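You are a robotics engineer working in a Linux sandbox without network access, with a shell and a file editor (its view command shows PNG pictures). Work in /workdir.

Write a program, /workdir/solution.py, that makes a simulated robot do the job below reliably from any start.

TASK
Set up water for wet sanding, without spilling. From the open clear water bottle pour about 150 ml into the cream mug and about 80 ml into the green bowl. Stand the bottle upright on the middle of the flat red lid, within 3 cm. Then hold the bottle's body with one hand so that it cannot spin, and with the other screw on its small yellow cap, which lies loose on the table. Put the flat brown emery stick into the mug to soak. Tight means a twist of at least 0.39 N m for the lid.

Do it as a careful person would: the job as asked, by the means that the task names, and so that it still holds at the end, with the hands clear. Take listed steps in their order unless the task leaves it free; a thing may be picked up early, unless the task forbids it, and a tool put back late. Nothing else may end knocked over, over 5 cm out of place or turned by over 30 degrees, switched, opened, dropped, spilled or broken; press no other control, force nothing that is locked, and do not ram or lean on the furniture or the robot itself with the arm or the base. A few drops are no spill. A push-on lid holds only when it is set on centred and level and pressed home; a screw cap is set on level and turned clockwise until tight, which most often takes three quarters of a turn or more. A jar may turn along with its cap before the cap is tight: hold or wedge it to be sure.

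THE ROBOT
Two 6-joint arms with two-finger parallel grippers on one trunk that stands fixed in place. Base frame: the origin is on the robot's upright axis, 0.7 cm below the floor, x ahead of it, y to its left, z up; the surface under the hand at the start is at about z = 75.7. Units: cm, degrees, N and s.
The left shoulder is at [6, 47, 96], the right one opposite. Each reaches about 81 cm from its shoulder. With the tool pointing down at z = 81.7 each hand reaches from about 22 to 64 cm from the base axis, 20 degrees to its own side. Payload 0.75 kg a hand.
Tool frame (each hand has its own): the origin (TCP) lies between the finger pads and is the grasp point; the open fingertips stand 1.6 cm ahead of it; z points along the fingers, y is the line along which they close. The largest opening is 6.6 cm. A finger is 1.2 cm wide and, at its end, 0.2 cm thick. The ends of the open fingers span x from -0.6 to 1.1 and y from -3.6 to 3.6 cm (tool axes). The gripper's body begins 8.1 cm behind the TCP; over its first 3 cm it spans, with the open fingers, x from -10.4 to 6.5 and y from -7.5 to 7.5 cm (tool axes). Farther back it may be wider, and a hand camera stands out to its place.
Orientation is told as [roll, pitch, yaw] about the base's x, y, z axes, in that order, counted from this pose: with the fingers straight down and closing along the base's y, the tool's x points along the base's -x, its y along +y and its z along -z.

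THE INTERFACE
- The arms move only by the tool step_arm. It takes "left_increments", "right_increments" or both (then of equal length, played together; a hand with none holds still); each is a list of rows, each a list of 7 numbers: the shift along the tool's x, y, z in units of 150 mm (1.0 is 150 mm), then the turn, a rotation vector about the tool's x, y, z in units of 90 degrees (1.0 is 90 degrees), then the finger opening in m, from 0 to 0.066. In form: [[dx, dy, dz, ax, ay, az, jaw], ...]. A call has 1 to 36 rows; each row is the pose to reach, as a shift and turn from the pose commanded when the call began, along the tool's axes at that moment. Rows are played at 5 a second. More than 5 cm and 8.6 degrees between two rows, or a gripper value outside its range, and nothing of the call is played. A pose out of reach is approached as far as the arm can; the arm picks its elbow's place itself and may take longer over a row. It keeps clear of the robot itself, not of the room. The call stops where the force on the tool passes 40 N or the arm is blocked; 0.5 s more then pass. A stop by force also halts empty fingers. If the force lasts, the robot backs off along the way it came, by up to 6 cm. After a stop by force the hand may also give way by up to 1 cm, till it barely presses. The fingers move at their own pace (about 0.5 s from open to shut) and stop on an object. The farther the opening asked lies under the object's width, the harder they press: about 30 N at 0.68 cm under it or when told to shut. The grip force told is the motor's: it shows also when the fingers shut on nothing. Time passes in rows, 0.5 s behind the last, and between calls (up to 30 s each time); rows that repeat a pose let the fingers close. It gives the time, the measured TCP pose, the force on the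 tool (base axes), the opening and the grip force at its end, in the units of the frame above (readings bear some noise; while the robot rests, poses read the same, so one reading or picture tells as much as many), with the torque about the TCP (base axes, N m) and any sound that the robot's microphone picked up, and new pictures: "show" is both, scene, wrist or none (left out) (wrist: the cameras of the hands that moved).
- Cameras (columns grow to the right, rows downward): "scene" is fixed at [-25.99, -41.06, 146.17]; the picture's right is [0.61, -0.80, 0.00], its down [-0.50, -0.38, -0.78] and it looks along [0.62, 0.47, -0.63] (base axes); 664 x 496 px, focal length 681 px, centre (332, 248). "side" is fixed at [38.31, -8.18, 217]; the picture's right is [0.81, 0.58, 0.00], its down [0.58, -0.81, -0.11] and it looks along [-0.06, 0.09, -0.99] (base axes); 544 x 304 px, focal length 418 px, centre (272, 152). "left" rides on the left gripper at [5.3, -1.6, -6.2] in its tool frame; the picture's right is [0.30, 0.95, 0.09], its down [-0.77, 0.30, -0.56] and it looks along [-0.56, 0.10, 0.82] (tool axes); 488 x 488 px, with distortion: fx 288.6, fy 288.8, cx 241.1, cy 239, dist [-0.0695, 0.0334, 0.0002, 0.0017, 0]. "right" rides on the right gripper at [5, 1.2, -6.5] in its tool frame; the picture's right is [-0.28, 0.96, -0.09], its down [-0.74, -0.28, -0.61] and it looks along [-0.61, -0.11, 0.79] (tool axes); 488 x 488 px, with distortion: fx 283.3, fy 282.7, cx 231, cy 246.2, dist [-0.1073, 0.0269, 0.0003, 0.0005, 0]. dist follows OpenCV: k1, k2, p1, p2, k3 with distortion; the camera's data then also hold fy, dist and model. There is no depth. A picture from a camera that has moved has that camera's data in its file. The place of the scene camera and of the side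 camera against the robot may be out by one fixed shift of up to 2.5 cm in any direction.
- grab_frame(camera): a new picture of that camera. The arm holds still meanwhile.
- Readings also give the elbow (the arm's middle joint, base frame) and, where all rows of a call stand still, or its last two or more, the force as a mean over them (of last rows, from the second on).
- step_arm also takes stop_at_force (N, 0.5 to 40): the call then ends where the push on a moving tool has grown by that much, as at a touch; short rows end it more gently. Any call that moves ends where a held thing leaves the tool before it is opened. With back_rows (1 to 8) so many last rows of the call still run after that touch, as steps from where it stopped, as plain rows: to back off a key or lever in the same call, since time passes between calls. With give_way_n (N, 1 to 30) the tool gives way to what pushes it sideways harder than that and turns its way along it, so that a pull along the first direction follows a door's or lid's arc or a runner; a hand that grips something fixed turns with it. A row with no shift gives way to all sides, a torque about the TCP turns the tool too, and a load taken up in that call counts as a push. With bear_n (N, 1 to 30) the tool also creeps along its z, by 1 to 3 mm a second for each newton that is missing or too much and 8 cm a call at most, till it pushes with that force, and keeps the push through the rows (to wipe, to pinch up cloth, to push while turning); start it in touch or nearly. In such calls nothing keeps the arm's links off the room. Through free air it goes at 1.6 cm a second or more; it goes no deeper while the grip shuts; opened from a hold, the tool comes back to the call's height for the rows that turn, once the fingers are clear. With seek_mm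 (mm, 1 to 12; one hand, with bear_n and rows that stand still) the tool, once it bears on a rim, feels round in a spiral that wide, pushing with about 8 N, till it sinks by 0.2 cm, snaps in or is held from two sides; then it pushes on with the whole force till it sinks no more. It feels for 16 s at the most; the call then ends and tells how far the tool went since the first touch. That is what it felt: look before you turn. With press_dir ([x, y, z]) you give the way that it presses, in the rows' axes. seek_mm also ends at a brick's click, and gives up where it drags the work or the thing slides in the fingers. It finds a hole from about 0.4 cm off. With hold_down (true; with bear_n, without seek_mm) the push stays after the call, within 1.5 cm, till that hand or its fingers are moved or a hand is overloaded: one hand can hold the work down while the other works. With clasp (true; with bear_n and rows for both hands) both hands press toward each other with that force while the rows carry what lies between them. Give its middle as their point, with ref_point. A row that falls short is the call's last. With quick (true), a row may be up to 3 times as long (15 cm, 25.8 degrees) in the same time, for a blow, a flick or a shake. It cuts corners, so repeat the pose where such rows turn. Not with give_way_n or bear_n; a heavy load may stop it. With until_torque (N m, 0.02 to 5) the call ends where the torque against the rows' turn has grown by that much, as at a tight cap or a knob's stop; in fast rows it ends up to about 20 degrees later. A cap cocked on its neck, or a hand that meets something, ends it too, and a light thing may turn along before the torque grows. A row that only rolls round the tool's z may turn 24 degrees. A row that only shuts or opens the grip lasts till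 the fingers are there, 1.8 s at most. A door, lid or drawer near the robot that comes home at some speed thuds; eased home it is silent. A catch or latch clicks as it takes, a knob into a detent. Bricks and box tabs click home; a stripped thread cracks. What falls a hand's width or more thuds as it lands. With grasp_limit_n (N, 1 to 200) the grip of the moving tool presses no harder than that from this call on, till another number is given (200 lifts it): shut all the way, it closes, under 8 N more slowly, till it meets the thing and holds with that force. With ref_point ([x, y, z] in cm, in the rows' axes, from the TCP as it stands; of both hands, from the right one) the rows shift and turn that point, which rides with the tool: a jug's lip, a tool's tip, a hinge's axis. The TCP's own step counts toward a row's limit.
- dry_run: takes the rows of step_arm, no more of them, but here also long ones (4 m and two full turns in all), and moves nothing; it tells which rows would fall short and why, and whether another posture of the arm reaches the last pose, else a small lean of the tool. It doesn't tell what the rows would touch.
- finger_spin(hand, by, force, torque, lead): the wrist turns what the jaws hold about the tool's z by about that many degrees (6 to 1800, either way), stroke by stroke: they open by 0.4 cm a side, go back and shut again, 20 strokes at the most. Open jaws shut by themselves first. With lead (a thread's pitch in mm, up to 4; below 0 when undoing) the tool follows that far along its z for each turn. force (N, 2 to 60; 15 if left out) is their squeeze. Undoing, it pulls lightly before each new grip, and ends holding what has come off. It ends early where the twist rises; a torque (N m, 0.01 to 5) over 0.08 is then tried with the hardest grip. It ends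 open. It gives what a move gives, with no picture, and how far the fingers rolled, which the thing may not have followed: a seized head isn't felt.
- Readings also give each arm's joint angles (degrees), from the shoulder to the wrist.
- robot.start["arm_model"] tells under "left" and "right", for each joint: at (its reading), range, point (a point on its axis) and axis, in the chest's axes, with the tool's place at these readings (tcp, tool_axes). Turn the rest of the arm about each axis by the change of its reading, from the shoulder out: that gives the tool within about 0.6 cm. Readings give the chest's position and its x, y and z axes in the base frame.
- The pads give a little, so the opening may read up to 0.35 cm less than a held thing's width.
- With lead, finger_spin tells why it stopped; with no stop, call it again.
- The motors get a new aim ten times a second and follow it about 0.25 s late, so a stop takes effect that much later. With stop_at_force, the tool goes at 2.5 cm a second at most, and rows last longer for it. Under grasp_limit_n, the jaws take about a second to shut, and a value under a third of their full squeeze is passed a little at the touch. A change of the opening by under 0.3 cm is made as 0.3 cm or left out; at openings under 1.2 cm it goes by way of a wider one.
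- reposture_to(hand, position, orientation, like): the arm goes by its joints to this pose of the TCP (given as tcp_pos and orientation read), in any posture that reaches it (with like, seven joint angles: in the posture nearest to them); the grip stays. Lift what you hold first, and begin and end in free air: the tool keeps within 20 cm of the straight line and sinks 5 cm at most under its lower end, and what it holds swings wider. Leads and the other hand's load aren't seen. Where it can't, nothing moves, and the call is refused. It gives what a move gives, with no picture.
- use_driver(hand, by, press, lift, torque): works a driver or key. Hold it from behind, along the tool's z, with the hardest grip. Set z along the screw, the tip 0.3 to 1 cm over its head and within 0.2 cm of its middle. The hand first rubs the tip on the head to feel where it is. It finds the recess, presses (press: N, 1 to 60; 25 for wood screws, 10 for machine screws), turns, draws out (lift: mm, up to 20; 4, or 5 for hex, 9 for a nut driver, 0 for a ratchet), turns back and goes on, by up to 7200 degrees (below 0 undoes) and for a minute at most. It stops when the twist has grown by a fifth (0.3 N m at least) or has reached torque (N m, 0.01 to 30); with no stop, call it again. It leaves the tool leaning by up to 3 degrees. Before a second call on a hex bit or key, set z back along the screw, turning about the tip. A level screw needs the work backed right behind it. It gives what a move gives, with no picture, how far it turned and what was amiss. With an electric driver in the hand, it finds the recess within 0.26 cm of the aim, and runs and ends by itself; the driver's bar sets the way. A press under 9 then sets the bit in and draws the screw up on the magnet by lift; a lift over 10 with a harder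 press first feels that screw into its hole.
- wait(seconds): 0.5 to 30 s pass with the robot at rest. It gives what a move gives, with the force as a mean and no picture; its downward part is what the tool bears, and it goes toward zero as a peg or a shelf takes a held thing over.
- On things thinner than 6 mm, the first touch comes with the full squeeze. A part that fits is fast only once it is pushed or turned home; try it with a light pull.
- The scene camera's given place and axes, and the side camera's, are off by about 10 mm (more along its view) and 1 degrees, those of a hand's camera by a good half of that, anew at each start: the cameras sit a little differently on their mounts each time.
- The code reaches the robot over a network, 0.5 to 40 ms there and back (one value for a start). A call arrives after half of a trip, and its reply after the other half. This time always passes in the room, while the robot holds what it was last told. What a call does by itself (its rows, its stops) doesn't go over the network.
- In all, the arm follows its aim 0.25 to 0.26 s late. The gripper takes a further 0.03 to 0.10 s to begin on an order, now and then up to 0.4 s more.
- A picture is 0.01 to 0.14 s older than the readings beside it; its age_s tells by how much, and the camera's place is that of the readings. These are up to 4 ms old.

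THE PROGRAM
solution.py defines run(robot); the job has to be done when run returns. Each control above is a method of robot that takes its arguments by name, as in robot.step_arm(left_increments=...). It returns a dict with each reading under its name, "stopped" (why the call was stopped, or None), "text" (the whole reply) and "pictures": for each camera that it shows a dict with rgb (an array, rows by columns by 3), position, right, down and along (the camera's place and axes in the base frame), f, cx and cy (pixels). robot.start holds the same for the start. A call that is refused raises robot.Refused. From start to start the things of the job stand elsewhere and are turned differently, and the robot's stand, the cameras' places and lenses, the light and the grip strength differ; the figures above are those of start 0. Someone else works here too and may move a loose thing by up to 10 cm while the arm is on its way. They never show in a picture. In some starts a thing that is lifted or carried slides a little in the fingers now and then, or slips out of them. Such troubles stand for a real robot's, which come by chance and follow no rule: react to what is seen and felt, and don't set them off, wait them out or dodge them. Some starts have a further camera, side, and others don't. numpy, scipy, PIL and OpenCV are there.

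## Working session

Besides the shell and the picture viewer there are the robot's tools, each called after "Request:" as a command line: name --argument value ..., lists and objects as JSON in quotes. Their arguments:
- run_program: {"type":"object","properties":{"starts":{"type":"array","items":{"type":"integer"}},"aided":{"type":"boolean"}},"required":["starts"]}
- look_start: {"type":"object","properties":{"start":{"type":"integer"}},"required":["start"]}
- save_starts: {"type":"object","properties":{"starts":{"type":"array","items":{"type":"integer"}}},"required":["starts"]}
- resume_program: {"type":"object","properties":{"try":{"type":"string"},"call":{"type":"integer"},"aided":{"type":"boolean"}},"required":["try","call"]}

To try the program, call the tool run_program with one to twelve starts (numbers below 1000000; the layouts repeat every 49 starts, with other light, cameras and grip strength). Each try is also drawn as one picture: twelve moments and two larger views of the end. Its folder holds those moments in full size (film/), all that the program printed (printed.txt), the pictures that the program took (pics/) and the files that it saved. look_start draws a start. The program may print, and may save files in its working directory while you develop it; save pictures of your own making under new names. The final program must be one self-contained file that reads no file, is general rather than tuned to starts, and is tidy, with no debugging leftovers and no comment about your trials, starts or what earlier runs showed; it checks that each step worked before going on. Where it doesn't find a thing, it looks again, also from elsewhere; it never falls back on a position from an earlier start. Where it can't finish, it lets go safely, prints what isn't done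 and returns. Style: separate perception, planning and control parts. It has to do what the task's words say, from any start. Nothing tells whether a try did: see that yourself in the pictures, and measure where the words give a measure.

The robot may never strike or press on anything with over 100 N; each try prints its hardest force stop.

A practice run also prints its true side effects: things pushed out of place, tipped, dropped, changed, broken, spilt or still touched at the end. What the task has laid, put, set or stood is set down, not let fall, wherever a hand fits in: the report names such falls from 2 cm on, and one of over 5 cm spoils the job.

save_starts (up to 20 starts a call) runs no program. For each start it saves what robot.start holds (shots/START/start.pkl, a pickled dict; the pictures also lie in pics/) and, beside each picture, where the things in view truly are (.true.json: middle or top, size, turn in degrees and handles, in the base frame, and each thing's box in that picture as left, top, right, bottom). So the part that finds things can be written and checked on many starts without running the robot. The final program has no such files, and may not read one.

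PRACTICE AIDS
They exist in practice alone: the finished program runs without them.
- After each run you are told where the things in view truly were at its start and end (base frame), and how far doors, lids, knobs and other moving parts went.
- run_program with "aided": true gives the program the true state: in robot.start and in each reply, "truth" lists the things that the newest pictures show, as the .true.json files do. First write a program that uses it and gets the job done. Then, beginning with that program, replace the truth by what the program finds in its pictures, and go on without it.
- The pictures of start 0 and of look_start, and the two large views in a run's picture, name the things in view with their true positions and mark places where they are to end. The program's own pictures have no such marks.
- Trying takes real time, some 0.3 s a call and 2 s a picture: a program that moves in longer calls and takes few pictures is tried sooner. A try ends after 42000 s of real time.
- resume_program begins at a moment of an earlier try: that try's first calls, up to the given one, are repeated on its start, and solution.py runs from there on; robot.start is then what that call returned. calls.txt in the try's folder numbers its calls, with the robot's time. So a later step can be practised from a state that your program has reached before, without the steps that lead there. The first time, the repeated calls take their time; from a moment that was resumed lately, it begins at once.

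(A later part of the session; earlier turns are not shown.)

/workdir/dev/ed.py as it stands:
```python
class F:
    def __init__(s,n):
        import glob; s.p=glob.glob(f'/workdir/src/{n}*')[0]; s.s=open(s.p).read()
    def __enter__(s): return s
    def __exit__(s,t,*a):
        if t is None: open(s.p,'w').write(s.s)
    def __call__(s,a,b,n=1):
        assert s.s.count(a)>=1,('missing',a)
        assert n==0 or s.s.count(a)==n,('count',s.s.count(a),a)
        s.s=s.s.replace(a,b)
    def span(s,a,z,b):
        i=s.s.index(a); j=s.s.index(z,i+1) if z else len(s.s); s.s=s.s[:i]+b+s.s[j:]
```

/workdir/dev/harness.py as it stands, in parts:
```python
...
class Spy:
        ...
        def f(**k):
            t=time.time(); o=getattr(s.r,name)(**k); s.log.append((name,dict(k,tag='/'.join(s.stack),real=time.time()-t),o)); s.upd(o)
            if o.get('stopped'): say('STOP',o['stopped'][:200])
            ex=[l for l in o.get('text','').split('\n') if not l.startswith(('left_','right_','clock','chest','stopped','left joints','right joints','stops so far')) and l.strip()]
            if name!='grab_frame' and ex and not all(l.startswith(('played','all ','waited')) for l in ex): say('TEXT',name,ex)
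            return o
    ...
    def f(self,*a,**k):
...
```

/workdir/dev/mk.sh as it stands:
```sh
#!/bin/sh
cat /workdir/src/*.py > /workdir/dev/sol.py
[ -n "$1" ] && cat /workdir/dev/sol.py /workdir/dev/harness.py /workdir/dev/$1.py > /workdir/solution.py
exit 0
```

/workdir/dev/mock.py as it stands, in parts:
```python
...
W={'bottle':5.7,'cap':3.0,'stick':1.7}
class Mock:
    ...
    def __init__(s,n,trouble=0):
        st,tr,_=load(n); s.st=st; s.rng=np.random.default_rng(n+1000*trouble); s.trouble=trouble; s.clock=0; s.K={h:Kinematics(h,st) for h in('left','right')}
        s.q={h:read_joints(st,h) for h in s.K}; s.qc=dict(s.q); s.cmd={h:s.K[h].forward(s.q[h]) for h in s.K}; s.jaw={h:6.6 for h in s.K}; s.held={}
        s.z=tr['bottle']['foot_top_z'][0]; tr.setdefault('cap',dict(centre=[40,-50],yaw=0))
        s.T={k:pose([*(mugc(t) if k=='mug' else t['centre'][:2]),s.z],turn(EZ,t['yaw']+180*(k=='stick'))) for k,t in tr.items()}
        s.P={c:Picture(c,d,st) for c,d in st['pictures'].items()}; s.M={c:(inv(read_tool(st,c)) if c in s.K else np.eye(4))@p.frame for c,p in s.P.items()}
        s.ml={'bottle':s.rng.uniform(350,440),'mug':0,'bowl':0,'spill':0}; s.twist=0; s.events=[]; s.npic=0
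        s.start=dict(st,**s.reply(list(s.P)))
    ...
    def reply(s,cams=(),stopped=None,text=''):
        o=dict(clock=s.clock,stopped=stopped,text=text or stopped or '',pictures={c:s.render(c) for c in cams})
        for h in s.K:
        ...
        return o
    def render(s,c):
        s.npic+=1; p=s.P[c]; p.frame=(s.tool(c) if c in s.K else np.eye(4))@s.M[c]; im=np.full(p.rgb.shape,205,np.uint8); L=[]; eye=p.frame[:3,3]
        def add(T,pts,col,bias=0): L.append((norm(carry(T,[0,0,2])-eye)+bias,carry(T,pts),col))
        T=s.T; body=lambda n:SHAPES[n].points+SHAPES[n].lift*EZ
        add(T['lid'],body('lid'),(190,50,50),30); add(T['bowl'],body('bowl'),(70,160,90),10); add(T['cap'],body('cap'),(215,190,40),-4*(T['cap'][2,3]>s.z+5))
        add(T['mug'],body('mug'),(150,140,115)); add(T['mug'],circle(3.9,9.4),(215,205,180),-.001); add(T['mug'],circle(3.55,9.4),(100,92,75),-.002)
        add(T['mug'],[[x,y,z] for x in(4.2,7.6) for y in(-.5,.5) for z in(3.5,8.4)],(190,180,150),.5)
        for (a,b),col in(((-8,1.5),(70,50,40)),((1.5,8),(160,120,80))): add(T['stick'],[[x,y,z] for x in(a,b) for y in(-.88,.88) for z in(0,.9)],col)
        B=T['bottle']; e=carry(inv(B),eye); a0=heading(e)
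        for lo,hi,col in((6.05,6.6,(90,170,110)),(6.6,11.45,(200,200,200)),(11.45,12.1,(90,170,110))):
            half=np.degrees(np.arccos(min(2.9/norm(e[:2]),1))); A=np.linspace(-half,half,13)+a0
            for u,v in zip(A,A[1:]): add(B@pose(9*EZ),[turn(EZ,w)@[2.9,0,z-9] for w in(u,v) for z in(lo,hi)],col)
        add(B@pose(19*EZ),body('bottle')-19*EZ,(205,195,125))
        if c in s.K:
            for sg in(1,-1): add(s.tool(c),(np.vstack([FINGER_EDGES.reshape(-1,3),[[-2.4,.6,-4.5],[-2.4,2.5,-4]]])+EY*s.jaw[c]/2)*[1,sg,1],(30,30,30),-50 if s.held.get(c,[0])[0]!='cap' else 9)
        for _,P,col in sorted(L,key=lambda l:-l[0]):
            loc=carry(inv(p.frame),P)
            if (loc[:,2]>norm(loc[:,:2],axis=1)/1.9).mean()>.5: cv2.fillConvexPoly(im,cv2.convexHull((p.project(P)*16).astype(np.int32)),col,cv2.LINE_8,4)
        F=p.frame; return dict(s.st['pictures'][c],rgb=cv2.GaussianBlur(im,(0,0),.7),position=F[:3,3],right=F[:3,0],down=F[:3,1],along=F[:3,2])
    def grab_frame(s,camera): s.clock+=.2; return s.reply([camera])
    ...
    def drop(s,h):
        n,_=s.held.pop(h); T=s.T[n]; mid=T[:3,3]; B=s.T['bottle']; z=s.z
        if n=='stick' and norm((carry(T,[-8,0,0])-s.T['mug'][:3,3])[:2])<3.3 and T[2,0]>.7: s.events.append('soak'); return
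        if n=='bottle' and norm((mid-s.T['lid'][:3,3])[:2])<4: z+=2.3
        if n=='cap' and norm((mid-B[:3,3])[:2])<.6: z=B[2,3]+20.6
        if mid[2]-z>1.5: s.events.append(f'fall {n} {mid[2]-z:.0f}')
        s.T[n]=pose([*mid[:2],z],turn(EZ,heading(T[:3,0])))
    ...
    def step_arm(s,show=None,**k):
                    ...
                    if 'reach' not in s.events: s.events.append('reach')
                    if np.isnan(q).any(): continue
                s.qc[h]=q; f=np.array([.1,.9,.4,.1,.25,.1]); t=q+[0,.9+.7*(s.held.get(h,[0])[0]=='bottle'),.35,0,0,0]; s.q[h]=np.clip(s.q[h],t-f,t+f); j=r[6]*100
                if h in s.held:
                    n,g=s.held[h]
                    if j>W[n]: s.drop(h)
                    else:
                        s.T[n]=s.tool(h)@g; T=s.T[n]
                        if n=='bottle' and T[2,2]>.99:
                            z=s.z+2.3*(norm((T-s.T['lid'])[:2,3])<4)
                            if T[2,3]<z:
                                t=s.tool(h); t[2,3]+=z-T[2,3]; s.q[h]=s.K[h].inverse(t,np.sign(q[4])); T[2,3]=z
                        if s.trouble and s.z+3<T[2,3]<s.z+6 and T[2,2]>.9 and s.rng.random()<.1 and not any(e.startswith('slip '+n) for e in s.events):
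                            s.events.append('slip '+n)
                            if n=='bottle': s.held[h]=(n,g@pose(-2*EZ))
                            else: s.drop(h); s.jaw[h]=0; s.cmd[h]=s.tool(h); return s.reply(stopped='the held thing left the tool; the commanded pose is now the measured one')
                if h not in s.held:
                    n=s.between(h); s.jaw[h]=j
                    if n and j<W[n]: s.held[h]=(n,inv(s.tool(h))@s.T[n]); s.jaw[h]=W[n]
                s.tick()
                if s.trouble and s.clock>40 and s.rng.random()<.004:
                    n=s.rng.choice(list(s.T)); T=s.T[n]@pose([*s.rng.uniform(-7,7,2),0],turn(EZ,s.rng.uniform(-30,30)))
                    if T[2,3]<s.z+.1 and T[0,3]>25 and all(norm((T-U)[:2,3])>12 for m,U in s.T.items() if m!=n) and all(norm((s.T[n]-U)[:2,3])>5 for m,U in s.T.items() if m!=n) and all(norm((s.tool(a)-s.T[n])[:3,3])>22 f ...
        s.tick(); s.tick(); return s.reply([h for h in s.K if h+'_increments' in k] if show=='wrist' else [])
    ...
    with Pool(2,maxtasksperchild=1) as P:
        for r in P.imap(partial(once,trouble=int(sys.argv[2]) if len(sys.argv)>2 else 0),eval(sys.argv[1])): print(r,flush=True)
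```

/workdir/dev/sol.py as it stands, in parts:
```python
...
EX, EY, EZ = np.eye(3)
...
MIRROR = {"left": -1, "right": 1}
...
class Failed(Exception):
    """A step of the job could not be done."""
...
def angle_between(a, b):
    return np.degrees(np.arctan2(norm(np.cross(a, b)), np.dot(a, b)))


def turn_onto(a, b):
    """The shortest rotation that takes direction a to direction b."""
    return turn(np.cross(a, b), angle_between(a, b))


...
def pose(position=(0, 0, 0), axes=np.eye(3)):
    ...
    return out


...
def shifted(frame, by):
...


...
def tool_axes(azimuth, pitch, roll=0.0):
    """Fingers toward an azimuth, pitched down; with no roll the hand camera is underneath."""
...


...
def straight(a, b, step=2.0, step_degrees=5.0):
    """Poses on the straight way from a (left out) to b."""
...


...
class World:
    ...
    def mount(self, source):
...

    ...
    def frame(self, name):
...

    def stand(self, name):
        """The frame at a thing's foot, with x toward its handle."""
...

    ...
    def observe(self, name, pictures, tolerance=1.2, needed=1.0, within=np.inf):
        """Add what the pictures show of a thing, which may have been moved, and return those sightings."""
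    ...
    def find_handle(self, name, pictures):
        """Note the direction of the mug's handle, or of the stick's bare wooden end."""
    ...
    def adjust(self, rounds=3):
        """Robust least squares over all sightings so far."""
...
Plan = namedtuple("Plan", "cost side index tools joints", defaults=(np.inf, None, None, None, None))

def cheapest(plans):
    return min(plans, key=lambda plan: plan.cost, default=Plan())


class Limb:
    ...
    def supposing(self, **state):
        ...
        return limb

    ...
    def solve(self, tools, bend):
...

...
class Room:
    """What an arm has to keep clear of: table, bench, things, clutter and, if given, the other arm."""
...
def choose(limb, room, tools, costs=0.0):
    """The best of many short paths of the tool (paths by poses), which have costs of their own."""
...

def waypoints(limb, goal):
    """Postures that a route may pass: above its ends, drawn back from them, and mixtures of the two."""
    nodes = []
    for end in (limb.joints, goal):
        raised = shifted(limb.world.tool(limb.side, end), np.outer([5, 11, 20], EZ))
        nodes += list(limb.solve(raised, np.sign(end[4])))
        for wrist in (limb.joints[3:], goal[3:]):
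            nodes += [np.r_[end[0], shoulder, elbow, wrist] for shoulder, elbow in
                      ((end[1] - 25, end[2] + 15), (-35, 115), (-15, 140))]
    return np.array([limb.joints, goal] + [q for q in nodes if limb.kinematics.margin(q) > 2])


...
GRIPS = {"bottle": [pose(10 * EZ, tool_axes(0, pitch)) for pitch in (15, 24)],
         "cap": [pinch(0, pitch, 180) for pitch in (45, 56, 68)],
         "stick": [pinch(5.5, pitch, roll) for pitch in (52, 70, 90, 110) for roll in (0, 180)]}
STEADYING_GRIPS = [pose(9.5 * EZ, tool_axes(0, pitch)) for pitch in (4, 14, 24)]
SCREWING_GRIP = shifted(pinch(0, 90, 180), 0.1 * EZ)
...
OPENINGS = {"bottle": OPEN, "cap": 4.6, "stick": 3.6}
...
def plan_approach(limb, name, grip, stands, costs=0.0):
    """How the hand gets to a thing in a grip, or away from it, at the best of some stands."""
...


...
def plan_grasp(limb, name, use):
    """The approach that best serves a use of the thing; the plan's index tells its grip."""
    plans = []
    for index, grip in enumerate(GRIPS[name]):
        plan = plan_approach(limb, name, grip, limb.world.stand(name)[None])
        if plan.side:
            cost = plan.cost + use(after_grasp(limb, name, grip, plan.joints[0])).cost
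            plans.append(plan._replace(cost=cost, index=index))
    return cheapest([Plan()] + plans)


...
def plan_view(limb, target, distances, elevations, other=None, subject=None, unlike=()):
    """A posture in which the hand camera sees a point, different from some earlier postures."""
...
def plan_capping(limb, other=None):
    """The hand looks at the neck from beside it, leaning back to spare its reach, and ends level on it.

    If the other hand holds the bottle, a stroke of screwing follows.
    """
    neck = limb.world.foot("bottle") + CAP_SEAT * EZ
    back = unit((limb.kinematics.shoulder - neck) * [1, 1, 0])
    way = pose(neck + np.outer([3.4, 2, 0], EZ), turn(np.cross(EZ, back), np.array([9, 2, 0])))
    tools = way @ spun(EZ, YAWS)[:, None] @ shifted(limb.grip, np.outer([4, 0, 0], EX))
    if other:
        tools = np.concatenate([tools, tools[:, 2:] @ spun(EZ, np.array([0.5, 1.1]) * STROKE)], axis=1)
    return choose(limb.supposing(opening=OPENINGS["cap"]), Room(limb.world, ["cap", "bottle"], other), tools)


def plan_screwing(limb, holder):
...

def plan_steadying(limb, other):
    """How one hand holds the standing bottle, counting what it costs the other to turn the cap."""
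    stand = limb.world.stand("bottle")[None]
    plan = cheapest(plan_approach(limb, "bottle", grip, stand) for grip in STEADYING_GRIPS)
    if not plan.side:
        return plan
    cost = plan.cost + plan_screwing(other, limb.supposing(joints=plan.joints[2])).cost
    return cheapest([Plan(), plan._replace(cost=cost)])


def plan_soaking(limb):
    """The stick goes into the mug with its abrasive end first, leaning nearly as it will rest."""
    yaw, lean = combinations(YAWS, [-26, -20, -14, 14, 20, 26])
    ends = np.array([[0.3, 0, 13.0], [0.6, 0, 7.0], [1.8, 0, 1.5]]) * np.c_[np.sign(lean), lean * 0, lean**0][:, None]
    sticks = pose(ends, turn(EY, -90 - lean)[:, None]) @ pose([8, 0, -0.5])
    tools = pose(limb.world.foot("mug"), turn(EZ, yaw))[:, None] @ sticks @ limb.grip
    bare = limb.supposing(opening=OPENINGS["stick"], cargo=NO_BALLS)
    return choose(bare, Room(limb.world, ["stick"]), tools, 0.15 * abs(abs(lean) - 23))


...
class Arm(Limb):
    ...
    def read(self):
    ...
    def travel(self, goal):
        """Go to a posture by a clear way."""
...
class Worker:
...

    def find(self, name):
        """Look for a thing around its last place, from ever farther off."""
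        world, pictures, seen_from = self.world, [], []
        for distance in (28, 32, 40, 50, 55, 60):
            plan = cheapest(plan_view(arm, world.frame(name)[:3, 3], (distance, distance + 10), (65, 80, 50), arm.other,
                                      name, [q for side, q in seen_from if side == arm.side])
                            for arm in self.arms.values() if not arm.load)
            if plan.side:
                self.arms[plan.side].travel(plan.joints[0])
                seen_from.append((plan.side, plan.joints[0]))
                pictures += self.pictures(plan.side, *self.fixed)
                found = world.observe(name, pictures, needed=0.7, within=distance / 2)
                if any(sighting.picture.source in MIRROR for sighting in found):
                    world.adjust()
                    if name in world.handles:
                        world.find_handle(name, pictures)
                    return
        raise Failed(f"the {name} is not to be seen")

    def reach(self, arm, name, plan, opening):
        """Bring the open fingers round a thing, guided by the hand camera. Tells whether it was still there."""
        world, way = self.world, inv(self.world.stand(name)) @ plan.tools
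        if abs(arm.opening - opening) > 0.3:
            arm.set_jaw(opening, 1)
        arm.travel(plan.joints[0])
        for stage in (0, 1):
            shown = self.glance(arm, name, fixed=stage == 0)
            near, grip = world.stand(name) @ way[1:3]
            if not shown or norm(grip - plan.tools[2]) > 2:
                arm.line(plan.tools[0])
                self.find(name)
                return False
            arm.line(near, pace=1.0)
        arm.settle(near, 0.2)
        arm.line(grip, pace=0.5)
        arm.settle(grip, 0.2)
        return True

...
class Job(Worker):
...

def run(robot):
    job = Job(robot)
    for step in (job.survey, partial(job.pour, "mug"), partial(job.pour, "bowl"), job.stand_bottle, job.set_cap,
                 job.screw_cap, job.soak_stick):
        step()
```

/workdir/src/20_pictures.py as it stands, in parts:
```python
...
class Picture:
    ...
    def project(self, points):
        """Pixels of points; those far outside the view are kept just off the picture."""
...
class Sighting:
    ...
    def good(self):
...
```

```bash
cd /workdir/dev; python3 - <<'EOF'
from ed import F
with F('50') as f:
    f.span('def waypoints','','''def waypoints(limb, goal, scattered):
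    """Postures that a route may pass: above its ends, drawn back from them, and some scattered around those."""
    ends, nodes = np.array([limb.joints, goal]), []
    tools = limb.world.tool(limb.side, ends)
    if limb.load == "bottle":
        tools = [pose(tool[:3, 3], turn_onto((tool @ inv(limb.grip))[:3, 2], EZ) @ tool[:3, :3]) for tool in tools]
    between = np.concatenate([tools[:1], straight(*tools, 15, 50)])
    for bend in set(np.sign(ends[:, 4])):
        nodes += list(limb.solve(shifted(between[:, None], np.outer([4, 10, 18], EZ)), bend).reshape(-1, 6))
    for end, wrist in itertools.product(ends, ends[:, 3:]):
        nodes += [np.r_[end[0], drawn, wrist] for drawn in (end[1:3] + [-25, 15], (-35, 115), (-15, 140))]
    nodes = np.array(nodes)[limb.kinematics.margin(np.array(nodes)) > 2]
    dice = np.random.default_rng(scattered)
    around = np.vstack([dice.choice(ends, scattered), dice.choice(nodes, scattered)])
    around = around + dice.normal(size=around.shape) * [8, 10, 14, 25, 20, 25]
    return np.vstack([ends, nodes, around[limb.kinematics.margin(around) > 2]])


def route(limb, room, goal):
    """Corners of a clear way through joint space, on which the bottle tips no further than at its ends."""
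    ends = np.array([limb.joints, goal])

    def rate(joints):
        clearance, crowding, tool = room.rate(limb, joints)
        lean = 1 - (tool @ inv(limb.grip))[:, 2, 2] if limb.load == "bottle" else 0 * crowding
        return clearance, crowding, lean

    def tolls(joints, margin):
        clearance, crowding, lean = rate(joints)
        from_ends = np.abs(joints[:, None] - ends)[..., :3].max(axis=2)
        needed = np.minimum((end_clearance - 0.3 + 0.05 * margin * from_ends).min(axis=1), margin)
        return np.where((clearance < needed) | (lean > max(0.2, *end_lean + 0.02)), np.inf, 15 * crowding + 8 * lean)

    end_clearance, _, end_lean = rate(ends)
    for scattered, margin in ((0, 1.8), (25, 1.4), (60, 0.7)):
        nodes = waypoints(limb, goal, scattered)
        corners = shortest_way(nodes[tolls(nodes, margin) < np.inf], partial(tolls, margin=margin))
        if corners is not None:
            return corners
    raise Failed(f"no clear way for the {limb.side} arm")


def shortest_way(nodes, tolls):
    """The cheapest way from the first posture to the second; a piece's tolls are reckoned once it looks good."""
    lengths = np.abs((nodes[:, None] - nodes) * [1, 1, 1, 0.5, 0.5, 0.4]).max(axis=2)
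    costs, checked = lengths + 8.0, set()
    while len(checked) < 1500:
        total, after = dijkstra(costs, indices=1, return_predecessors=True)
        if np.isinf(total[0]):
            break
        way = [0]
        while way[-1] != 1:
            way.append(after[way[-1]])
        edges = {tuple(sorted(edge)) for edge in zip(way, way[1:])} - checked
        if not edges:
            return nodes[way]
        checked |= edges
        for a, b in edges:
            joints = np.linspace(nodes[a], nodes[b], int(lengths[a, b] / 1.5) + 2)
            costs[a, b] = costs[b, a] = costs[a, b] + tolls(joints).sum()
    return None

''')
with F('60') as f:
    f('for pitch in (45, 56, 68)]','for pitch in (45, 56, 70, 90, 110, 128)]')
    f('[pose(9.5 * EZ, tool_axes(0, pitch)) for pitch in (4, 14, 24)]','[pose(9 * EZ, tool_axes(0, pitch)) for pitch in (0, 7, 14, 20)]')
    f('''    return choose(limb.supposing(opening=OPENINGS["cap"]), Room(limb.world, ["cap", "bottle"], other), tools)''',
      '''    slant = angle_between((limb.grip @ limb.world.mount(limb.side))[:3, 3], EZ)
    room = Room(limb.world, ["cap", "bottle"], other)
    return choose(limb.supposing(opening=OPENINGS["cap"]), room, tools, (slant / 25) ** 2)''')
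    f('''    If the other hand holds the bottle, a stroke of screwing follows.''','''    Its camera centres the cap best from straight above. If the other hand holds the bottle, a stroke of screwing follows.''')
    f.span('    stand = limb.world.stand("bottle")[None]','\n\n\ndef plan_soaking','''    plans = [plan_approach(limb, "bottle", grip, limb.world.stand("bottle")[None]) for grip in STEADYING_GRIPS]
    return cheapest(plan._replace(cost=plan.cost + plan_screwing(other, limb.supposing(joints=plan.joints[2])).cost)
                    for plan in plans if plan.side)''')
    f('cheapest([Plan()] + plans)','cheapest(plans)')
with F('50') as f:
    f('return min(plans, key=lambda plan: plan.cost, default=Plan())','return min([Plan(), *plans], key=lambda plan: plan.cost)')
with F('80') as f:
    f.span('    def find(self','    def reach','''    def find(self, name):
        """Look for a thing around its last place, from ever farther off, until a hand camera shows it."""
        world, pictures, seen_from = self.world, [], []
        for distance in (28, 32, 40, 50, 55, 60):
            plan = cheapest(plan_view(arm, world.frame(name)[:3, 3], (distance, distance + 10), (65, 80, 50, 36),
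                                      arm.other, name, [q for side, q in seen_from if side == arm.side])
                            for arm in self.arms.values() if not arm.load)
            if plan.side:
                self.arms[plan.side].travel(plan.joints[0])
                seen_from.append((plan.side, plan.joints[0]))
                pictures += self.pictures(plan.side)
            found = world.observe(name, pictures + self.pictures(*self.fixed), needed=0.7, within=distance / 2)
            if any(sighting.picture.source in MIRROR for sighting in found):
                break
        if not found:
            raise Failed(f"the {name} is not to be seen")
        world.adjust()
        if name in world.handles:
            world.find_handle(name, pictures)

''')
with F('90') as f:
    f.span('def run(','','''def run(robot):
    job = Job(robot)
    for step in (job.survey, partial(job.pour, "mug"), partial(job.pour, "bowl"), job.stand_bottle, job.set_cap,
                 job.screw_cap, job.soak_stick):
        step()
''')
EOF
sed -i "s/^    return f\"{n} sim/    if os.environ.get('Q') and not bad and R.events[-1:]==['soak'] and set(R.events)<={'soak','tight'} and R.ml['spill']<1 and 'RAISED' not in ''.join(txt): return f'{n}:{R.clock:.0f}'\n&/; s/print(r,flush=True)/print(r if len(r)<9 else '\\\\n'+r+'\\\\n',end=' ',flush=True)/" mock.py
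sh mk.sh f5; Q=1 python3 mock.py 'range(49)' 2>&1 | grep -v '^ *$' | sed 's/<run_path>.Failed//' | cut -c1-170
```

```text
0 sim 470 cpu 17 pics 102 ml 129/88/0 lid 0.6  [': the cap does not run down its thread']
1 sim 290 cpu 16 pics 107 ml 116/95/0 lid 0.5  [': the cap was not seen on the bottle']
2 sim 320 cpu 15 pics 99 ml 88/105/0 lid 0.4  [': the cap was not seen on the bottle']
3 sim 295 cpu 15 pics 107 ml 86/93/158 lid 9.2 fall bottle 41 [': the cap was not seen on the bottle']
4 sim 302 cpu 14 pics 89 ml 146/98/0 lid 0.7 fall cap 23 [': the fingers missed the cap']
5 sim 429 cpu 15 pics 99 ml 133/111/0 lid 0.6  [': the cap does not run down its thread']
6 sim 148 cpu 11 pics 44 ml 0/0/0 lid 24.2  [': the bottle could not be brought to the mug']
7 sim 274 cpu 14 pics 89 ml 134/79/0 lid 0.6 fall cap 23 [': the fingers missed the cap']
8 sim 332 cpu 15 pics 96 ml 79/115/0 lid 0.3 fall cap 23 [': the fingers missed the cap']
9 sim 398 cpu 15 pics 98 ml 157/76/0 lid 0.4  [': the cap does not run down its thread']
10 sim 233 cpu 13 pics 88 ml 188/61/0 lid 0.6  [': the bottle is not within reach of both hands']
11 sim 329 cpu 16 pics 99 ml 61/106/0 lid 1.2  [': the cap was not seen on the bottle']
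12 sim 186 cpu 12 pics 98 ml 81/0/0 lid 40.1  [': the free hand cannot look into the bowl']
13 sim 290 cpu 14 pics 92 ml 144/93/0 lid 0.5 fall cap 23 [': the fingers missed the cap']
14 sim 395 cpu 15 pics 92 ml 147/73/0 lid 0.4  [': the cap does not run down its thread']
15 sim 291 cpu 16 pics 99 ml 141/97/116 lid 10.6 fall bottle 42 [': the cap was not seen on the bottle']
16 sim 284 cpu 17 pics 107 ml 123/87/0 lid 1.2  [': the cap was not seen on the bottle']
17 sim 260 cpu 14 pics 92 ml 150/82/0 lid 1.5  [': the cap was not seen on the bottle']
18 sim 292 cpu 15 pics 101 ml 102/88/0 lid 0.7  [': the cap was not seen on the bottle']
19 sim 259 cpu 14 pics 95 ml 98/90/0 lid 0.1  [': the cap was not seen on the bottle']
20 sim 405 cpu 14 pics 92 ml 106/75/0 lid 0.8  [': the cap does not run down its thread']
21 sim 259 cpu 14 pics 95 ml 154/81/0 lid 1.1  [': the cap was not seen on the bottle']
22 sim 309 cpu 14 pics 92 ml 102/89/0 lid 0.3 fall cap 23 [': the fingers missed the cap']
23 sim 197 cpu 12 pics 76 ml 139/96/0 lid 0.3  [': the cap could not be taken in a way that serves']
24 sim 307 cpu 15 pics 92 ml 94/81/0 lid 1.2 fall cap 23 [': the fingers missed the cap']
25 sim 391 cpu 14 pics 92 ml 86/85/0 lid 0.9  [': the cap does not run down its thread']
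26 sim 134 cpu 11 pics 45 ml 106/0/0 lid 20.3  [': no clear way for the left arm']
27 sim 267 cpu 15 pics 95 ml 121/102/0 lid 0.2  [': the cap was not seen on the bottle']
28 sim 450 cpu 15 pics 96 ml 150/86/0 lid 0.4  [': the cap does not run down its thread']
29 sim 445 cpu 18 pics 108 ml 78/95/0 lid 0.4  [': the cap does not run down its thread']
30 sim 207 cpu 12 pics 79 ml 87/97/0 lid 0.2  [": a move is out of the left arm's reach"]
31 sim 211 cpu 13 pics 83 ml 147/89/0 lid 0.0  [": a move is out of the left arm's reach"]
32 sim 406 cpu 16 pics 98 ml 96/74/0 lid 0.4  [': the cap does not run down its thread']
33 sim 431 cpu 15 pics 96 ml 102/93/0 lid 0.5  [': the cap does not run down its thread']
34 sim 256 cpu 15 pics 95 ml 67/96/0 lid 0.3  [': the cap was not seen on the bottle']
35 sim 87 cpu 8 pics 20 ml 0/0/0 lid 21.8  [': no clear way for the left arm']
36 sim 277 cpu 15 pics 95 ml 77/102/0 lid 0.2  [': the cap was not seen on the bottle']
37 sim 392 cpu 15 pics 92 ml 127/100/0 lid 0.4  [': the cap does not run down its thread']
38 sim 138 cpu 9 pics 44 ml 0/0/0 lid 40.3  [': the bottle could not be brought to the mug']
39 sim 268 cpu 15 pics 95 ml 119/76/0 lid 0.5  [': the cap was not seen on the bottle']
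40 sim 453 cpu 16 pics 96 ml 138/87/0 lid 0.3  [': the cap does not run down its thread']
41 sim 279 cpu 15 pics 95 ml 147/90/0 lid 0.4  [': the cap was not seen on the bottle']
42 sim 87 cpu 8 pics 20 ml 0/0/0 lid 17.9  [': no clear way for the left arm']
43 sim 144 cpu 10 pics 44 ml 0/0/0 lid 12.5  [': the bottle could not be brought to the mug']
44 sim 226 cpu 13 pics 83 ml 75/89/0 lid 0.3  [": a move is out of the left arm's reach"]
45 sim 291 cpu 14 pics 92 ml 118/99/0 lid 0.6 fall cap 23 [': the fingers missed the cap']
46 sim 301 cpu 15 pics 101 ml 137/103/0 lid 0.9  [': the cap was not seen on the bottle']
47 sim 274 cpu 15 pics 95 ml 136/93/0 lid 0.3  [': the cap was not seen on the bottle']
48 sim 296 cpu 16 pics 110 ml 96/89/180 lid 28.3 fall bottle 57 [': the cap was not seen on the bottle']
```

```bash
cd /workdir/dev; python3 - <<'EOF'
s=open('mock.py').read()
def f(a,b):
    global s
    assert s.count(a)==1,a; s=s.replace(a,b)
f("im=np.full(p.rgb.shape,205,np.uint8)","im=np.full(np.multiply(p.rgb.shape,[3,3,1]),205,np.uint8)")
f("(p.project(P)*16)","((p.project(P)*3+1)*16)")
f("cv2.GaussianBlur(im,(0,0),.7)","cv2.GaussianBlur(cv2.resize(im,None,fx=1/3,fy=1/3,interpolation=cv2.INTER_AREA),(0,0),.5)")
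f("(205,195,125)","(205,185,70)")
f("s.twist=0;","s.twist=0; s.on=False;")
f("if n=='cap' and norm((mid-B[:3,3])[:2])<.6: z=B[2,3]+20.6","if n=='cap' and norm((mid-B[:3,3])[:2])<.35: z=B[2,3]+20.7; mid=np.r_[B[:2,3],mid[2]]; s.on=True")
f("""                        if n=='bottle' and T[2,2]>.99:
                            z=s.z+2.3*(norm((T-s.T['lid'])[:2,3])<4)""","""                        if n!='stick' and T[2,2]>.99:
                            d=norm((T-s.T['bottle'])[:2,3]); z=s.z+2.3*(norm((T-s.T['lid'])[:2,3])<4)+(n=='cap')*(20.7 if d<.22 else 21.25 if d<2.5 else 0)""")
f("                    if n and j<W[n]:","""                    if n and j<W[n] and s.on and n!='stick':
                        s.jaw[h]=W[n]
                        if n=='cap' and 'until_torque' in k:
                            s.twist+=R[0,5]*90
                            if s.twist>260:
                                if 'tight' not in s.events: s.events.append('tight' if 5.7 in s.jaw.values() else 'unheld')
                                s.cmd[h]=s.tool(h); return s.reply(stopped='the torque grew by the amount asked; the commanded pose is now the measured one')
                    elif n and j<W[n]:""")
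open('mock.py','w').write(s)
EOF
cat > mq.sh <<'EOF'
Q=1 python3 mock.py "$@" 2>&1 | grep -v '^ *$' | sed 's/<run_path>.Failed//; s/ pics [0-9]*//' | cut -c1-200
EOF
sh mq.sh 'range(49)'
```

```text
0:408 1:421 
2 sim 394 cpu 17 ml 92/100/0 lid 0.4 tight [": a move is out of the right arm's reach"]
 3:354 
4 sim 322 cpu 15 ml 144/104/0 lid 0.8 tight [': the stick could not be taken in a way that serves']
 5:395 6:397 7:405 8:399 
9 sim 359 cpu 17 ml 156/84/0 lid 0.5 tight [': the stick could not be taken in a way that serves']
10 sim 237 cpu 13 ml 150/89/0 lid 0.4  [': the bottle is not within reach of both hands']
 11:402 
12 sim 148 cpu 10 ml 92/0/0 lid 40.2  [': the free hand cannot look into the bowl']
 13:357 14:361 
15 sim 188 cpu 12 ml 139/88/0 lid 0.2  [': the cap could not be taken in a way that serves']
16 sim 322 cpu 15 ml 116/97/0 lid 1.4 tight [': the stick could not be taken in a way that serves']
 17:376 18:406 19:353 20:411 
21 sim 308 cpu 15 ml 156/81/0 lid 1.3 tight [': the stick could not be taken in a way that serves']
 22:382 
23 sim 198 cpu 13 ml 140/94/0 lid 0.4  [': the cap could not be taken in a way that serves']
24 sim 323 cpu 16 ml 106/82/0 lid 0.2 tight [': the stick could not be taken in a way that serves']
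 25:412 
26 sim 135 cpu 11 ml 104/0/0 lid 20.5  [': no clear way for the left arm']
 27:355 28:419 29:409 30:337 
31 sim 221 cpu 14 ml 161/79/0 lid 0.2  [": a move is out of the left arm's reach"]
 32:411 
33 sim 411 cpu 17 ml 109/93/0 lid 0.3 reach,tight,soak 
 34:342 
35 sim 81 cpu 7 ml 0/0/0 lid 21.8  [': no clear way for the left arm']
 36:348 37:355 
38 sim 140 cpu 9 ml 0/0/0 lid 38.0  [': the bottle could not be brought to the mug']
 39:350 40:418 41:418 42:404 43:440 44:348 45:367 
46 sim 364 cpu 16 ml 137/120/0 lid 0.5 tight [': the stick could not be taken in a way that serves']
 47:416 48:369 
```

Request:
run_program --starts '[52,62,68,77]' --aided true

```text
start 52: the program ran to its end; ended at 467 s after 278 calls; force stops 0; side effects: water bottle is still touched; picture: runs/017_start52/film.png
truly, at the start (base frame, cm): water bottle middle [39.6, -4.2, 86.3], turned 47.0 degrees; mug middle [37.6, 9.5, 80.4], turned -134.0 degrees; bowl middle [48.0, -19.3, 77.9], turned -89.0 degrees; lid middle [27.2, -5.7, 77.5], turned 93.0 degrees; emery stick middle [31.0, -22.7, 76.2], turned -5.0 degrees; lid middle [27.1, 6.7, 76.3], turned 119.0 degrees; cord lock button middle [49.5, 12.5, 76.2], slid to -0.0 (shut 0.0, open 0.4); cord lock middle [50.3, 13.3, 76.2], turned 45.0 degrees; blocked cord lock middle [50.6, 16.7, 76.2], turned 154.0 degrees; cord lock button middle [51.1, 17.7, 76.2], slid to -0.0 (shut 0.0, open 0.4); cord lock button middle [50.0, 20.2, 76.2], slid to -0.0 (shut 0.0, open 0.4); cord lock button middle [48.4, 22.9, 76.2], slid to -0.0 (shut 0.0, open 0.4); blocked cord lock middle [49.3, 22.1, 76.2], turned -133.0 degrees; cord lock middle [51.0, 19.7, 76.2], turned -118.0 degrees; springless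 cord lock middle [46.3, 26.3, 76.2], turned 69.0 degrees; cord lock button middle [53.5, 16.2, 76.2], slid to -0.0 (shut 0.0, open 0.4)
truly, at the end (base frame, cm): water bottle middle [27.0, -6.2, 88.6], turned 89.0 degrees; mug middle [37.6, 9.5, 80.4], turned -134.0 degrees; bowl middle [48.0, -19.3, 77.9], turned -89.0 degrees; lid middle [27.0, -5.5, 77.5], turned 93.0 degrees; emery stick middle [39.0, 12.3, 83.3], turned -94.0 degrees; lid middle [26.9, -6.3, 99.0], turned -149.0 degrees; cord lock middle [50.3, 13.3, 76.2], turned 45.0 degrees; blocked cord lock middle [50.6, 16.7, 76.2], turned 154.0 degrees; cord lock button middle [51.1, 17.7, 76.2], slid to -0.0 (shut 0.0, open 0.4); cord lock button middle [56.9, 9.4, 76.2], slid to -0.0 (shut 0.0, open 0.4); cord lock button middle [53.5, 16.2, 76.2], slid to -0.0 (shut 0.0, open 0.4); cord lock button middle [50.0, 20.2, 76.2], slid to -0.0 (shut 0.0, open 0.4); cord lock middle [51.0, 19.7, 76.2], turned -118.0 degrees; springless cord lock middle [57.7, 10.2, 76.2], turned -44.0 degrees; cord lock middle [54.6, 16.3, 76.2], turned -84.0 degrees; cord lock button middle [57.5, 12.4, 76.2], slid to -0.0 (shut 0.0, open 0.4)
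truly, parts that move: cord lock button slides from 0 (shut) to 4 (open) mm: -0 at the start, -0 to -0 on the way, -0 at the end
2.  54.  39.]))  cpu 1.2
[273 t=456]  l travel([ 10.  -35.  115.   -2.2  34.6  69.5]) -> None dq=[-0.9  0.2  0.2  2.2  0.1 -2.1] q=[  9. -35. 115.   0.  35.  67.] F=[10.9, -3.7, 9.4] jaw=6.55 0.1 
[274 t=457]  r line([ 38.6  14.1 101.9]) -> None err=[ 0.04 -0.04 -0.41] [-0.4  0.4 -0.1] q=[ 50.  42.  74. 126.  43.  52.] F=[14.9, 15.9, -6.1] jaw=1.7 17.3 
[275 t=461]  r line([38.6 13.8 95.9], [38.5 12.6 90.4]) -> None err=[-0.23  0.17  0.09] [0.4 0.1 0.1] q=[ 49.  52.  78. 137.  53.  36.] F=[2.0, 4.7, 6.1] jaw=1.7 17.1 
[275 t=461]   let_go(right)
[276 t=462]   r set_jaw(3.60) -> None q=[ 49.  52.  78. 137.  53.  36.] F=[0.7, 2.1, 2.5] jaw=3.61 0.0 
[277 t=465]   r line([38.1  9.7 90.5]) -> None err=[-0.21  0.22 -0.23] [ 0.2 -0.   0.2] q=[ 47.  49.  85. 137.  57.  33.] F=[11.8, 14.9, -10.0] jaw=3.61 0.0 
[278 t=467]   r line([37.8  3.7 90.4]) -> None err=[-0.07  0.01 -0.16] [-0.2  0.4 -0.2] q=[ 42.  43.  99. 136.  64.  29.] F=[10.6, 12.1, -9.8] jaw=3.61 0.0 
REAL 1184 CPU 18 SIM 467.0
                                                                                                                                                                                                                                                                                                                                                                                                                                                                                                                                                                                                                                                                                                                                                                                                                                                                                                                                                                                                                                                                                                                                                                                                                                                                                                                        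                                                                                                                                                                                                                                    .

start 62: the program ran to its end; ended at 314 s after 198 calls; force stops 0; side effects: none; picture: runs/017_start62/film.png
truly, at the start (base frame, cm): water bottle middle [42.8, 3.5, 84.7], turned -6.0 degrees; mug middle [44.3, 22.1, 78.8], turned -172.0 degrees; bowl middle [48.9, -16.2, 76.3], turned 109.0 degrees; lid middle [30.1, -3.1, 75.9], turned 88.0 degrees; emery stick middle [27.7, -18.4, 74.5], turned 161.0 degrees; lid middle [31.2, 8.5, 74.7], turned 116.0 degrees; cord lock button middle [55.3, 12.3, 74.6], slid to -0.0 (shut 0.0, open 0.4); cord lock middle [56.2, 13.0, 74.6], turned 39.0 degrees; springless cord lock middle [53.5, 26.3, 74.6], turned 63.0 degrees; blocked cord lock middle [56.8, 16.4, 74.6], turned 148.0 degrees; cord lock button middle [56.6, 19.9, 74.6], slid to -0.0 (shut 0.0, open 0.4); blocked cord lock middle [56.0, 21.9, 74.6], turned -139.0 degrees; cord lock middle [57.5, 19.3, 74.6], turned -124.0 degrees; cord lock button middle [59.6, 15.6, 74.6], slid to -0.0 (shut 0.0, open 0.4); cord lock middle [60.7, 15.6, 74.6], turned -90.0 degrees; cord lock button middle [59.4, 23.5, 74.6], slid to -0.0 (shut 0.0, open 0.4)
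truly, at the end (base frame, cm): water bottle middle [29.8, -3.4, 86.9], turned 52.0 degrees; mug middle [44.3, 22.1, 78.8], turned -172.0 degrees; bowl middle [48.9, -16.2, 76.3], turned 109.0 degrees; lid middle [30.1, -3.1, 75.8], turned 88.0 degrees; emery stick middle [27.7, -18.4, 74.5], turned 161.0 degrees; lid middle [29.8, -3.4, 97.6], turned 114.0 degrees; cord lock button middle [55.3, 12.3, 74.6], slid to -0.0 (shut 0.0, open 0.4); cord lock middle [56.2, 13.0, 74.6], turned 39.0 degrees; blocked cord lock middle [56.8, 16.4, 74.6], turned 148.0 degrees; cord lock button middle [56.6, 19.9, 74.6], slid to -0.0 (shut 0.0, open 0.4); cord lock button middle [59.6, 15.6, 74.6], slid to -0.0 (shut 0.0, open 0.4); cord lock middle [57.5, 19.3, 74.6], turned -124.0 degrees; blocked cord lock middle [56.0, 21.9, 74.6], turned -139.0 degrees; cord lock button middle [62.3, 8.4, 74.6], slid to -0.0 (shut 0.0, open 0.4); cord lock middle [60.7, 15.6, 74.6], turned -90.0 degrees; springless cord lock middle [63.2, 9.2, 74.6], turned -50.0 degrees
truly, parts that move: cord lock button slides from 0 (shut) to 4 (open) mm: -0 at the start, -0 to -0 on the way, -0 at the end
.1 -0. ] q=[  49.  -20.  107. -159.  -52.  -36.] F=[-5.2, -8.4, -8.4] jaw=6.61 0.1 
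[198 t=314]    find(bottle) -> None lid [-0.  -0.2 -1. ] ; bowl [-0.2 -0.3 -0. ] ; mug [-0.  -0.4  0.1] ; bottle [ 0.  -0.1 -0.1] ri9sc6si9; stick [-0.1 -0.1  0. ]  
[198 t=314]   reach(left, bottle, Plan(3.8 left #25 [ 46.  47.  98. -71. -67.  31.]), 6.60) -> False  
[198 t=314]  screw_cap() RAISED Failed('the bottle was not where it had been')
Traceback (most recent call last):
  File "solution.py", line 1709, in run
    try: main(SPY)
         ~~~~^^^^^
  File "solution.py", line 1705, in main
    def main(robot): real_run(robot)
                     ~~~~~~~~^^^^^^^
  File "solution.py", line 1628, in run
    step()
    ~~~~^^
  File "solution.py", line 1675, in f
    try: r=g(self,*a,**k)
           ~^^^^^^^^^^^^^
  File "solution.py", line 1569, in screw_cap
    raise Failed("the bottle was not where it had been")
<run_path>.Failed: the bottle was not where it had been

REAL 867 CPU 16 SIM 313.5
                                                                                                                                                                                                                                                                                                                                                                                                                                                                                                                                                                                                                                                                                                                                                                                                                                                                                                                                                                                                                                                                                                                                                                                                                                                                                                                                                                                                                                                                                                                                              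              .

start 68: the program ran to its end; ended at 307 s after 202 calls; force stops 0; side effects: none; picture: runs/017_start68/film.png
truly, at the start (base frame, cm): water bottle middle [60.0, 28.5, 86.6], turned -120.0 degrees; mug middle [51.2, 39.3, 80.7], turned -33.0 degrees; bowl middle [63.2, 10.4, 78.2], turned 168.0 degrees; lid middle [45.5, 16.3, 77.8], turned 93.0 degrees; emery stick middle [38.7, -0.8, 76.4], turned -105.0 degrees; lid middle [46.7, 28.2, 76.6], turned 126.0 degrees
truly, at the end (base frame, cm): water bottle middle [45.8, 16.8, 88.9], turned -135.0 degrees; mug middle [51.7, 39.4, 80.7], turned -28.0 degrees; bowl middle [63.2, 10.4, 78.2], turned 168.0 degrees; lid middle [45.5, 16.3, 77.8], turned 93.0 degrees; emery stick middle [38.7, -0.8, 76.4], turned -105.0 degrees; lid middle [45.8, 16.8, 99.5], turned 167.0 degrees; cord lock button middle [70.4, 31.8, 76.5], slid to -0.0 (shut 0.0, open 0.4); cord lock middle [71.3, 32.5, 76.5], turned 38.0 degrees; bowl middle [79.2, 9.8, 78.2], turned 88.0 degrees; blocked cord lock middle [72.0, 35.9, 76.5], turned 147.0 degrees; cord lock button middle [77.4, 27.8, 76.5], slid to -0.0 (shut 0.0, open 0.4); cord lock button middle [72.6, 36.8, 76.5], slid to -0.0 (shut 0.0, open 0.4); cord lock middle [81.3, 20.0, 76.5], turned 180.0 degrees; springless cord lock middle [78.3, 28.5, 76.5], turned -51.0 degrees; cord lock button middle [74.8, 34.9, 76.5], slid to -0.0 (shut 0.0, open 0.4); cord lock button middle [71.9, 39.4, 76.5], slid to -0.0 (shut 0.0, open 0.4)
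truly, parts that move: cord lock button slides from 0 (shut) to 4 (open) mm: -0 at the start, -0 to -0 on the way, -0 at the end
  -0.1 -0.1] q=[ 51.  -7.  82. 160. -79.  69.] F=[-6.5, 8.9, -11.1] jaw=4.61 0.0 
[202 t=307]    find(bottle) -> None lid [-0.3 -0.2 -1. ] ; bowl [-0.3 -0.3 -0. ] ; mug [-0.5 -0.3  0.2] ; bottle [-0.2 -0.2 -0. ] le8sc8si10; stick [-0.3 -0.2  0. ]  
[202 t=307]   reach(right, bottle, Plan(6.7 right #5 [ 59.  61.  60.  11. -28.  -9.]), 6.60) -> False  
[202 t=307]  screw_cap() RAISED Failed('the bottle was not where it had been')
Traceback (most recent call last):
  File "solution.py", line 1709, in run
    try: main(SPY)
         ~~~~^^^^^
  File "solution.py", line 1705, in main
    def main(robot): real_run(robot)
                     ~~~~~~~~^^^^^^^
  File "solution.py", line 1628, in run
    step()
    ~~~~^^
  File "solution.py", line 1675, in f
    try: r=g(self,*a,**k)
           ~^^^^^^^^^^^^^
  File "solution.py", line 1569, in screw_cap
    raise Failed("the bottle was not where it had been")
<run_path>.Failed: the bottle was not where it had been

REAL 957 CPU 17 SIM 306.9
                                                                                                                                                                                                                                                                                                                                                                                                                                                                                                                                                                                                                                                                                                                                                                                                                                                                                                                                                                                                                                                                                                                                                                                                                                                                                                                        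                                                                                                                                                                                                                                    .

start 77: the program ran to its end; ended at 309 s after 199 calls; force stops 0; side effects: none; picture: runs/017_start77/film.png
truly, at the start (base frame, cm): water bottle middle [43.6, -6.3, 86.0], turned -15.0 degrees; mug middle [34.6, 18.3, 80.1], turned -111.0 degrees; bowl middle [47.6, -19.8, 77.6], turned 71.0 degrees; lid middle [29.6, -11.7, 77.2], turned 83.0 degrees; emery stick middle [26.5, -26.2, 75.8], turned 137.0 degrees; lid middle [32.4, -0.1, 76.0], turned 132.0 degrees; springless cord lock middle [54.9, 15.8, 75.9], turned 58.0 degrees; cord lock button middle [55.5, 16.8, 75.9], slid to -0.0 (shut 0.0, open 0.4); cord lock button middle [56.4, 12.1, 75.9], slid to -0.0 (shut 0.0, open 0.4); cord lock button middle [55.5, 1.7, 75.9], slid to -0.0 (shut 0.0, open 0.4); blocked cord lock middle [57.0, 11.1, 75.9], turned -144.0 degrees; cord lock button middle [57.4, 9.2, 75.9], slid to -0.0 (shut 0.0, open 0.4); cord lock middle [56.4, 2.3, 75.9], turned 34.0 degrees; blocked cord lock middle [57.4, 5.6, 75.9], turned 143.0 degrees; cord lock button middle [58.0, 6.5, 75.9], slid to -0.0 (shut 0.0, open 0.4); cord lock middle [58.3, 8.4, 75.9], turned -129.0 degrees
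truly, at the end (base frame, cm): water bottle middle [29.8, -11.8, 88.3], turned 25.0 degrees; mug middle [34.6, 18.3, 80.1], turned -111.0 degrees; bowl middle [47.6, -19.8, 77.6], turned 71.0 degrees; lid middle [29.7, -11.7, 77.2], turned 83.0 degrees; emery stick middle [26.5, -26.2, 75.8], turned 137.0 degrees; lid middle [29.8, -11.8, 98.9], turned -148.0 degrees; cord lock button middle [55.5, 1.7, 75.9], slid to -0.0 (shut 0.0, open 0.4); cord lock middle [56.4, 2.3, 75.9], turned 34.0 degrees; blocked cord lock middle [57.4, 5.6, 75.9], turned 143.0 degrees; cord lock button middle [58.0, 6.5, 75.9], slid to -0.0 (shut 0.0, open 0.4); cord lock button middle [57.4, 9.2, 75.9], slid to -0.0 (shut 0.0, open 0.4); cord lock button middle [60.0, 4.5, 75.9], slid to -0.0 (shut 0.0, open 0.4); cord lock middle [58.3, 8.4, 75.9], turned -129.0 degrees; cord lock button middle [56.4, 12.1, 75.9], slid to -0.0 (shut 0.0, open 0.4); blocked cord lock middle [57.0, 11.1, 75.9], turned -144.0 degrees; cord lock middle [61.2, 4.5, 75.9], turned -94.0 degrees
truly, parts that move: cord lock button slides from 0 (shut) to 4 (open) mm: -0 at the start, -0 to -0 on the way, -0 at the end
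] q=[  35.  -12.   87. -159.  -81.   -9.] F=[-9.0, -6.9, -10.8] jaw=6.6 0.0 
[199 t=309]    find(bottle) -> None lid [-0.3 -0.4 -1. ] ; bowl [-0.4 -0.5  0.1] ; mug [-0.1 -0.8  0.3] ; bottle [-0.4 -0.4  0. ] ri9sc10si9; stick [-0.4 -0.4  0.1]  
[199 t=309]   reach(left, bottle, Plan(2.8 left #26 [  54.   54.   78.  106.   59. -136.]), 6.60) -> False  
[199 t=309]  screw_cap() RAISED Failed('the bottle was not where it had been')
Traceback (most recent call last):
  File "solution.py", line 1709, in run
    try: main(SPY)
         ~~~~^^^^^
  File "solution.py", line 1705, in main
    def main(robot): real_run(robot)
                     ~~~~~~~~^^^^^^^
  File "solution.py", line 1628, in run
    step()
    ~~~~^^
  File "solution.py", line 1675, in f
    try: r=g(self,*a,**k)
           ~^^^^^^^^^^^^^
  File "solution.py", line 1569, in screw_cap
    raise Failed("the bottle was not where it had been")
<run_path>.Failed: the bottle was not where it had been

REAL 974 CPU 17 SIM 309.1
                                                                                                                                                                                                                                                                                                                                                                                                                                                                                                                                                                                                                                                                                                                                                                                                                                                                                                                                                                                                                                                                                                                                                                                                                                                                                                                                                                                                                                                          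                                                                                                  .
```

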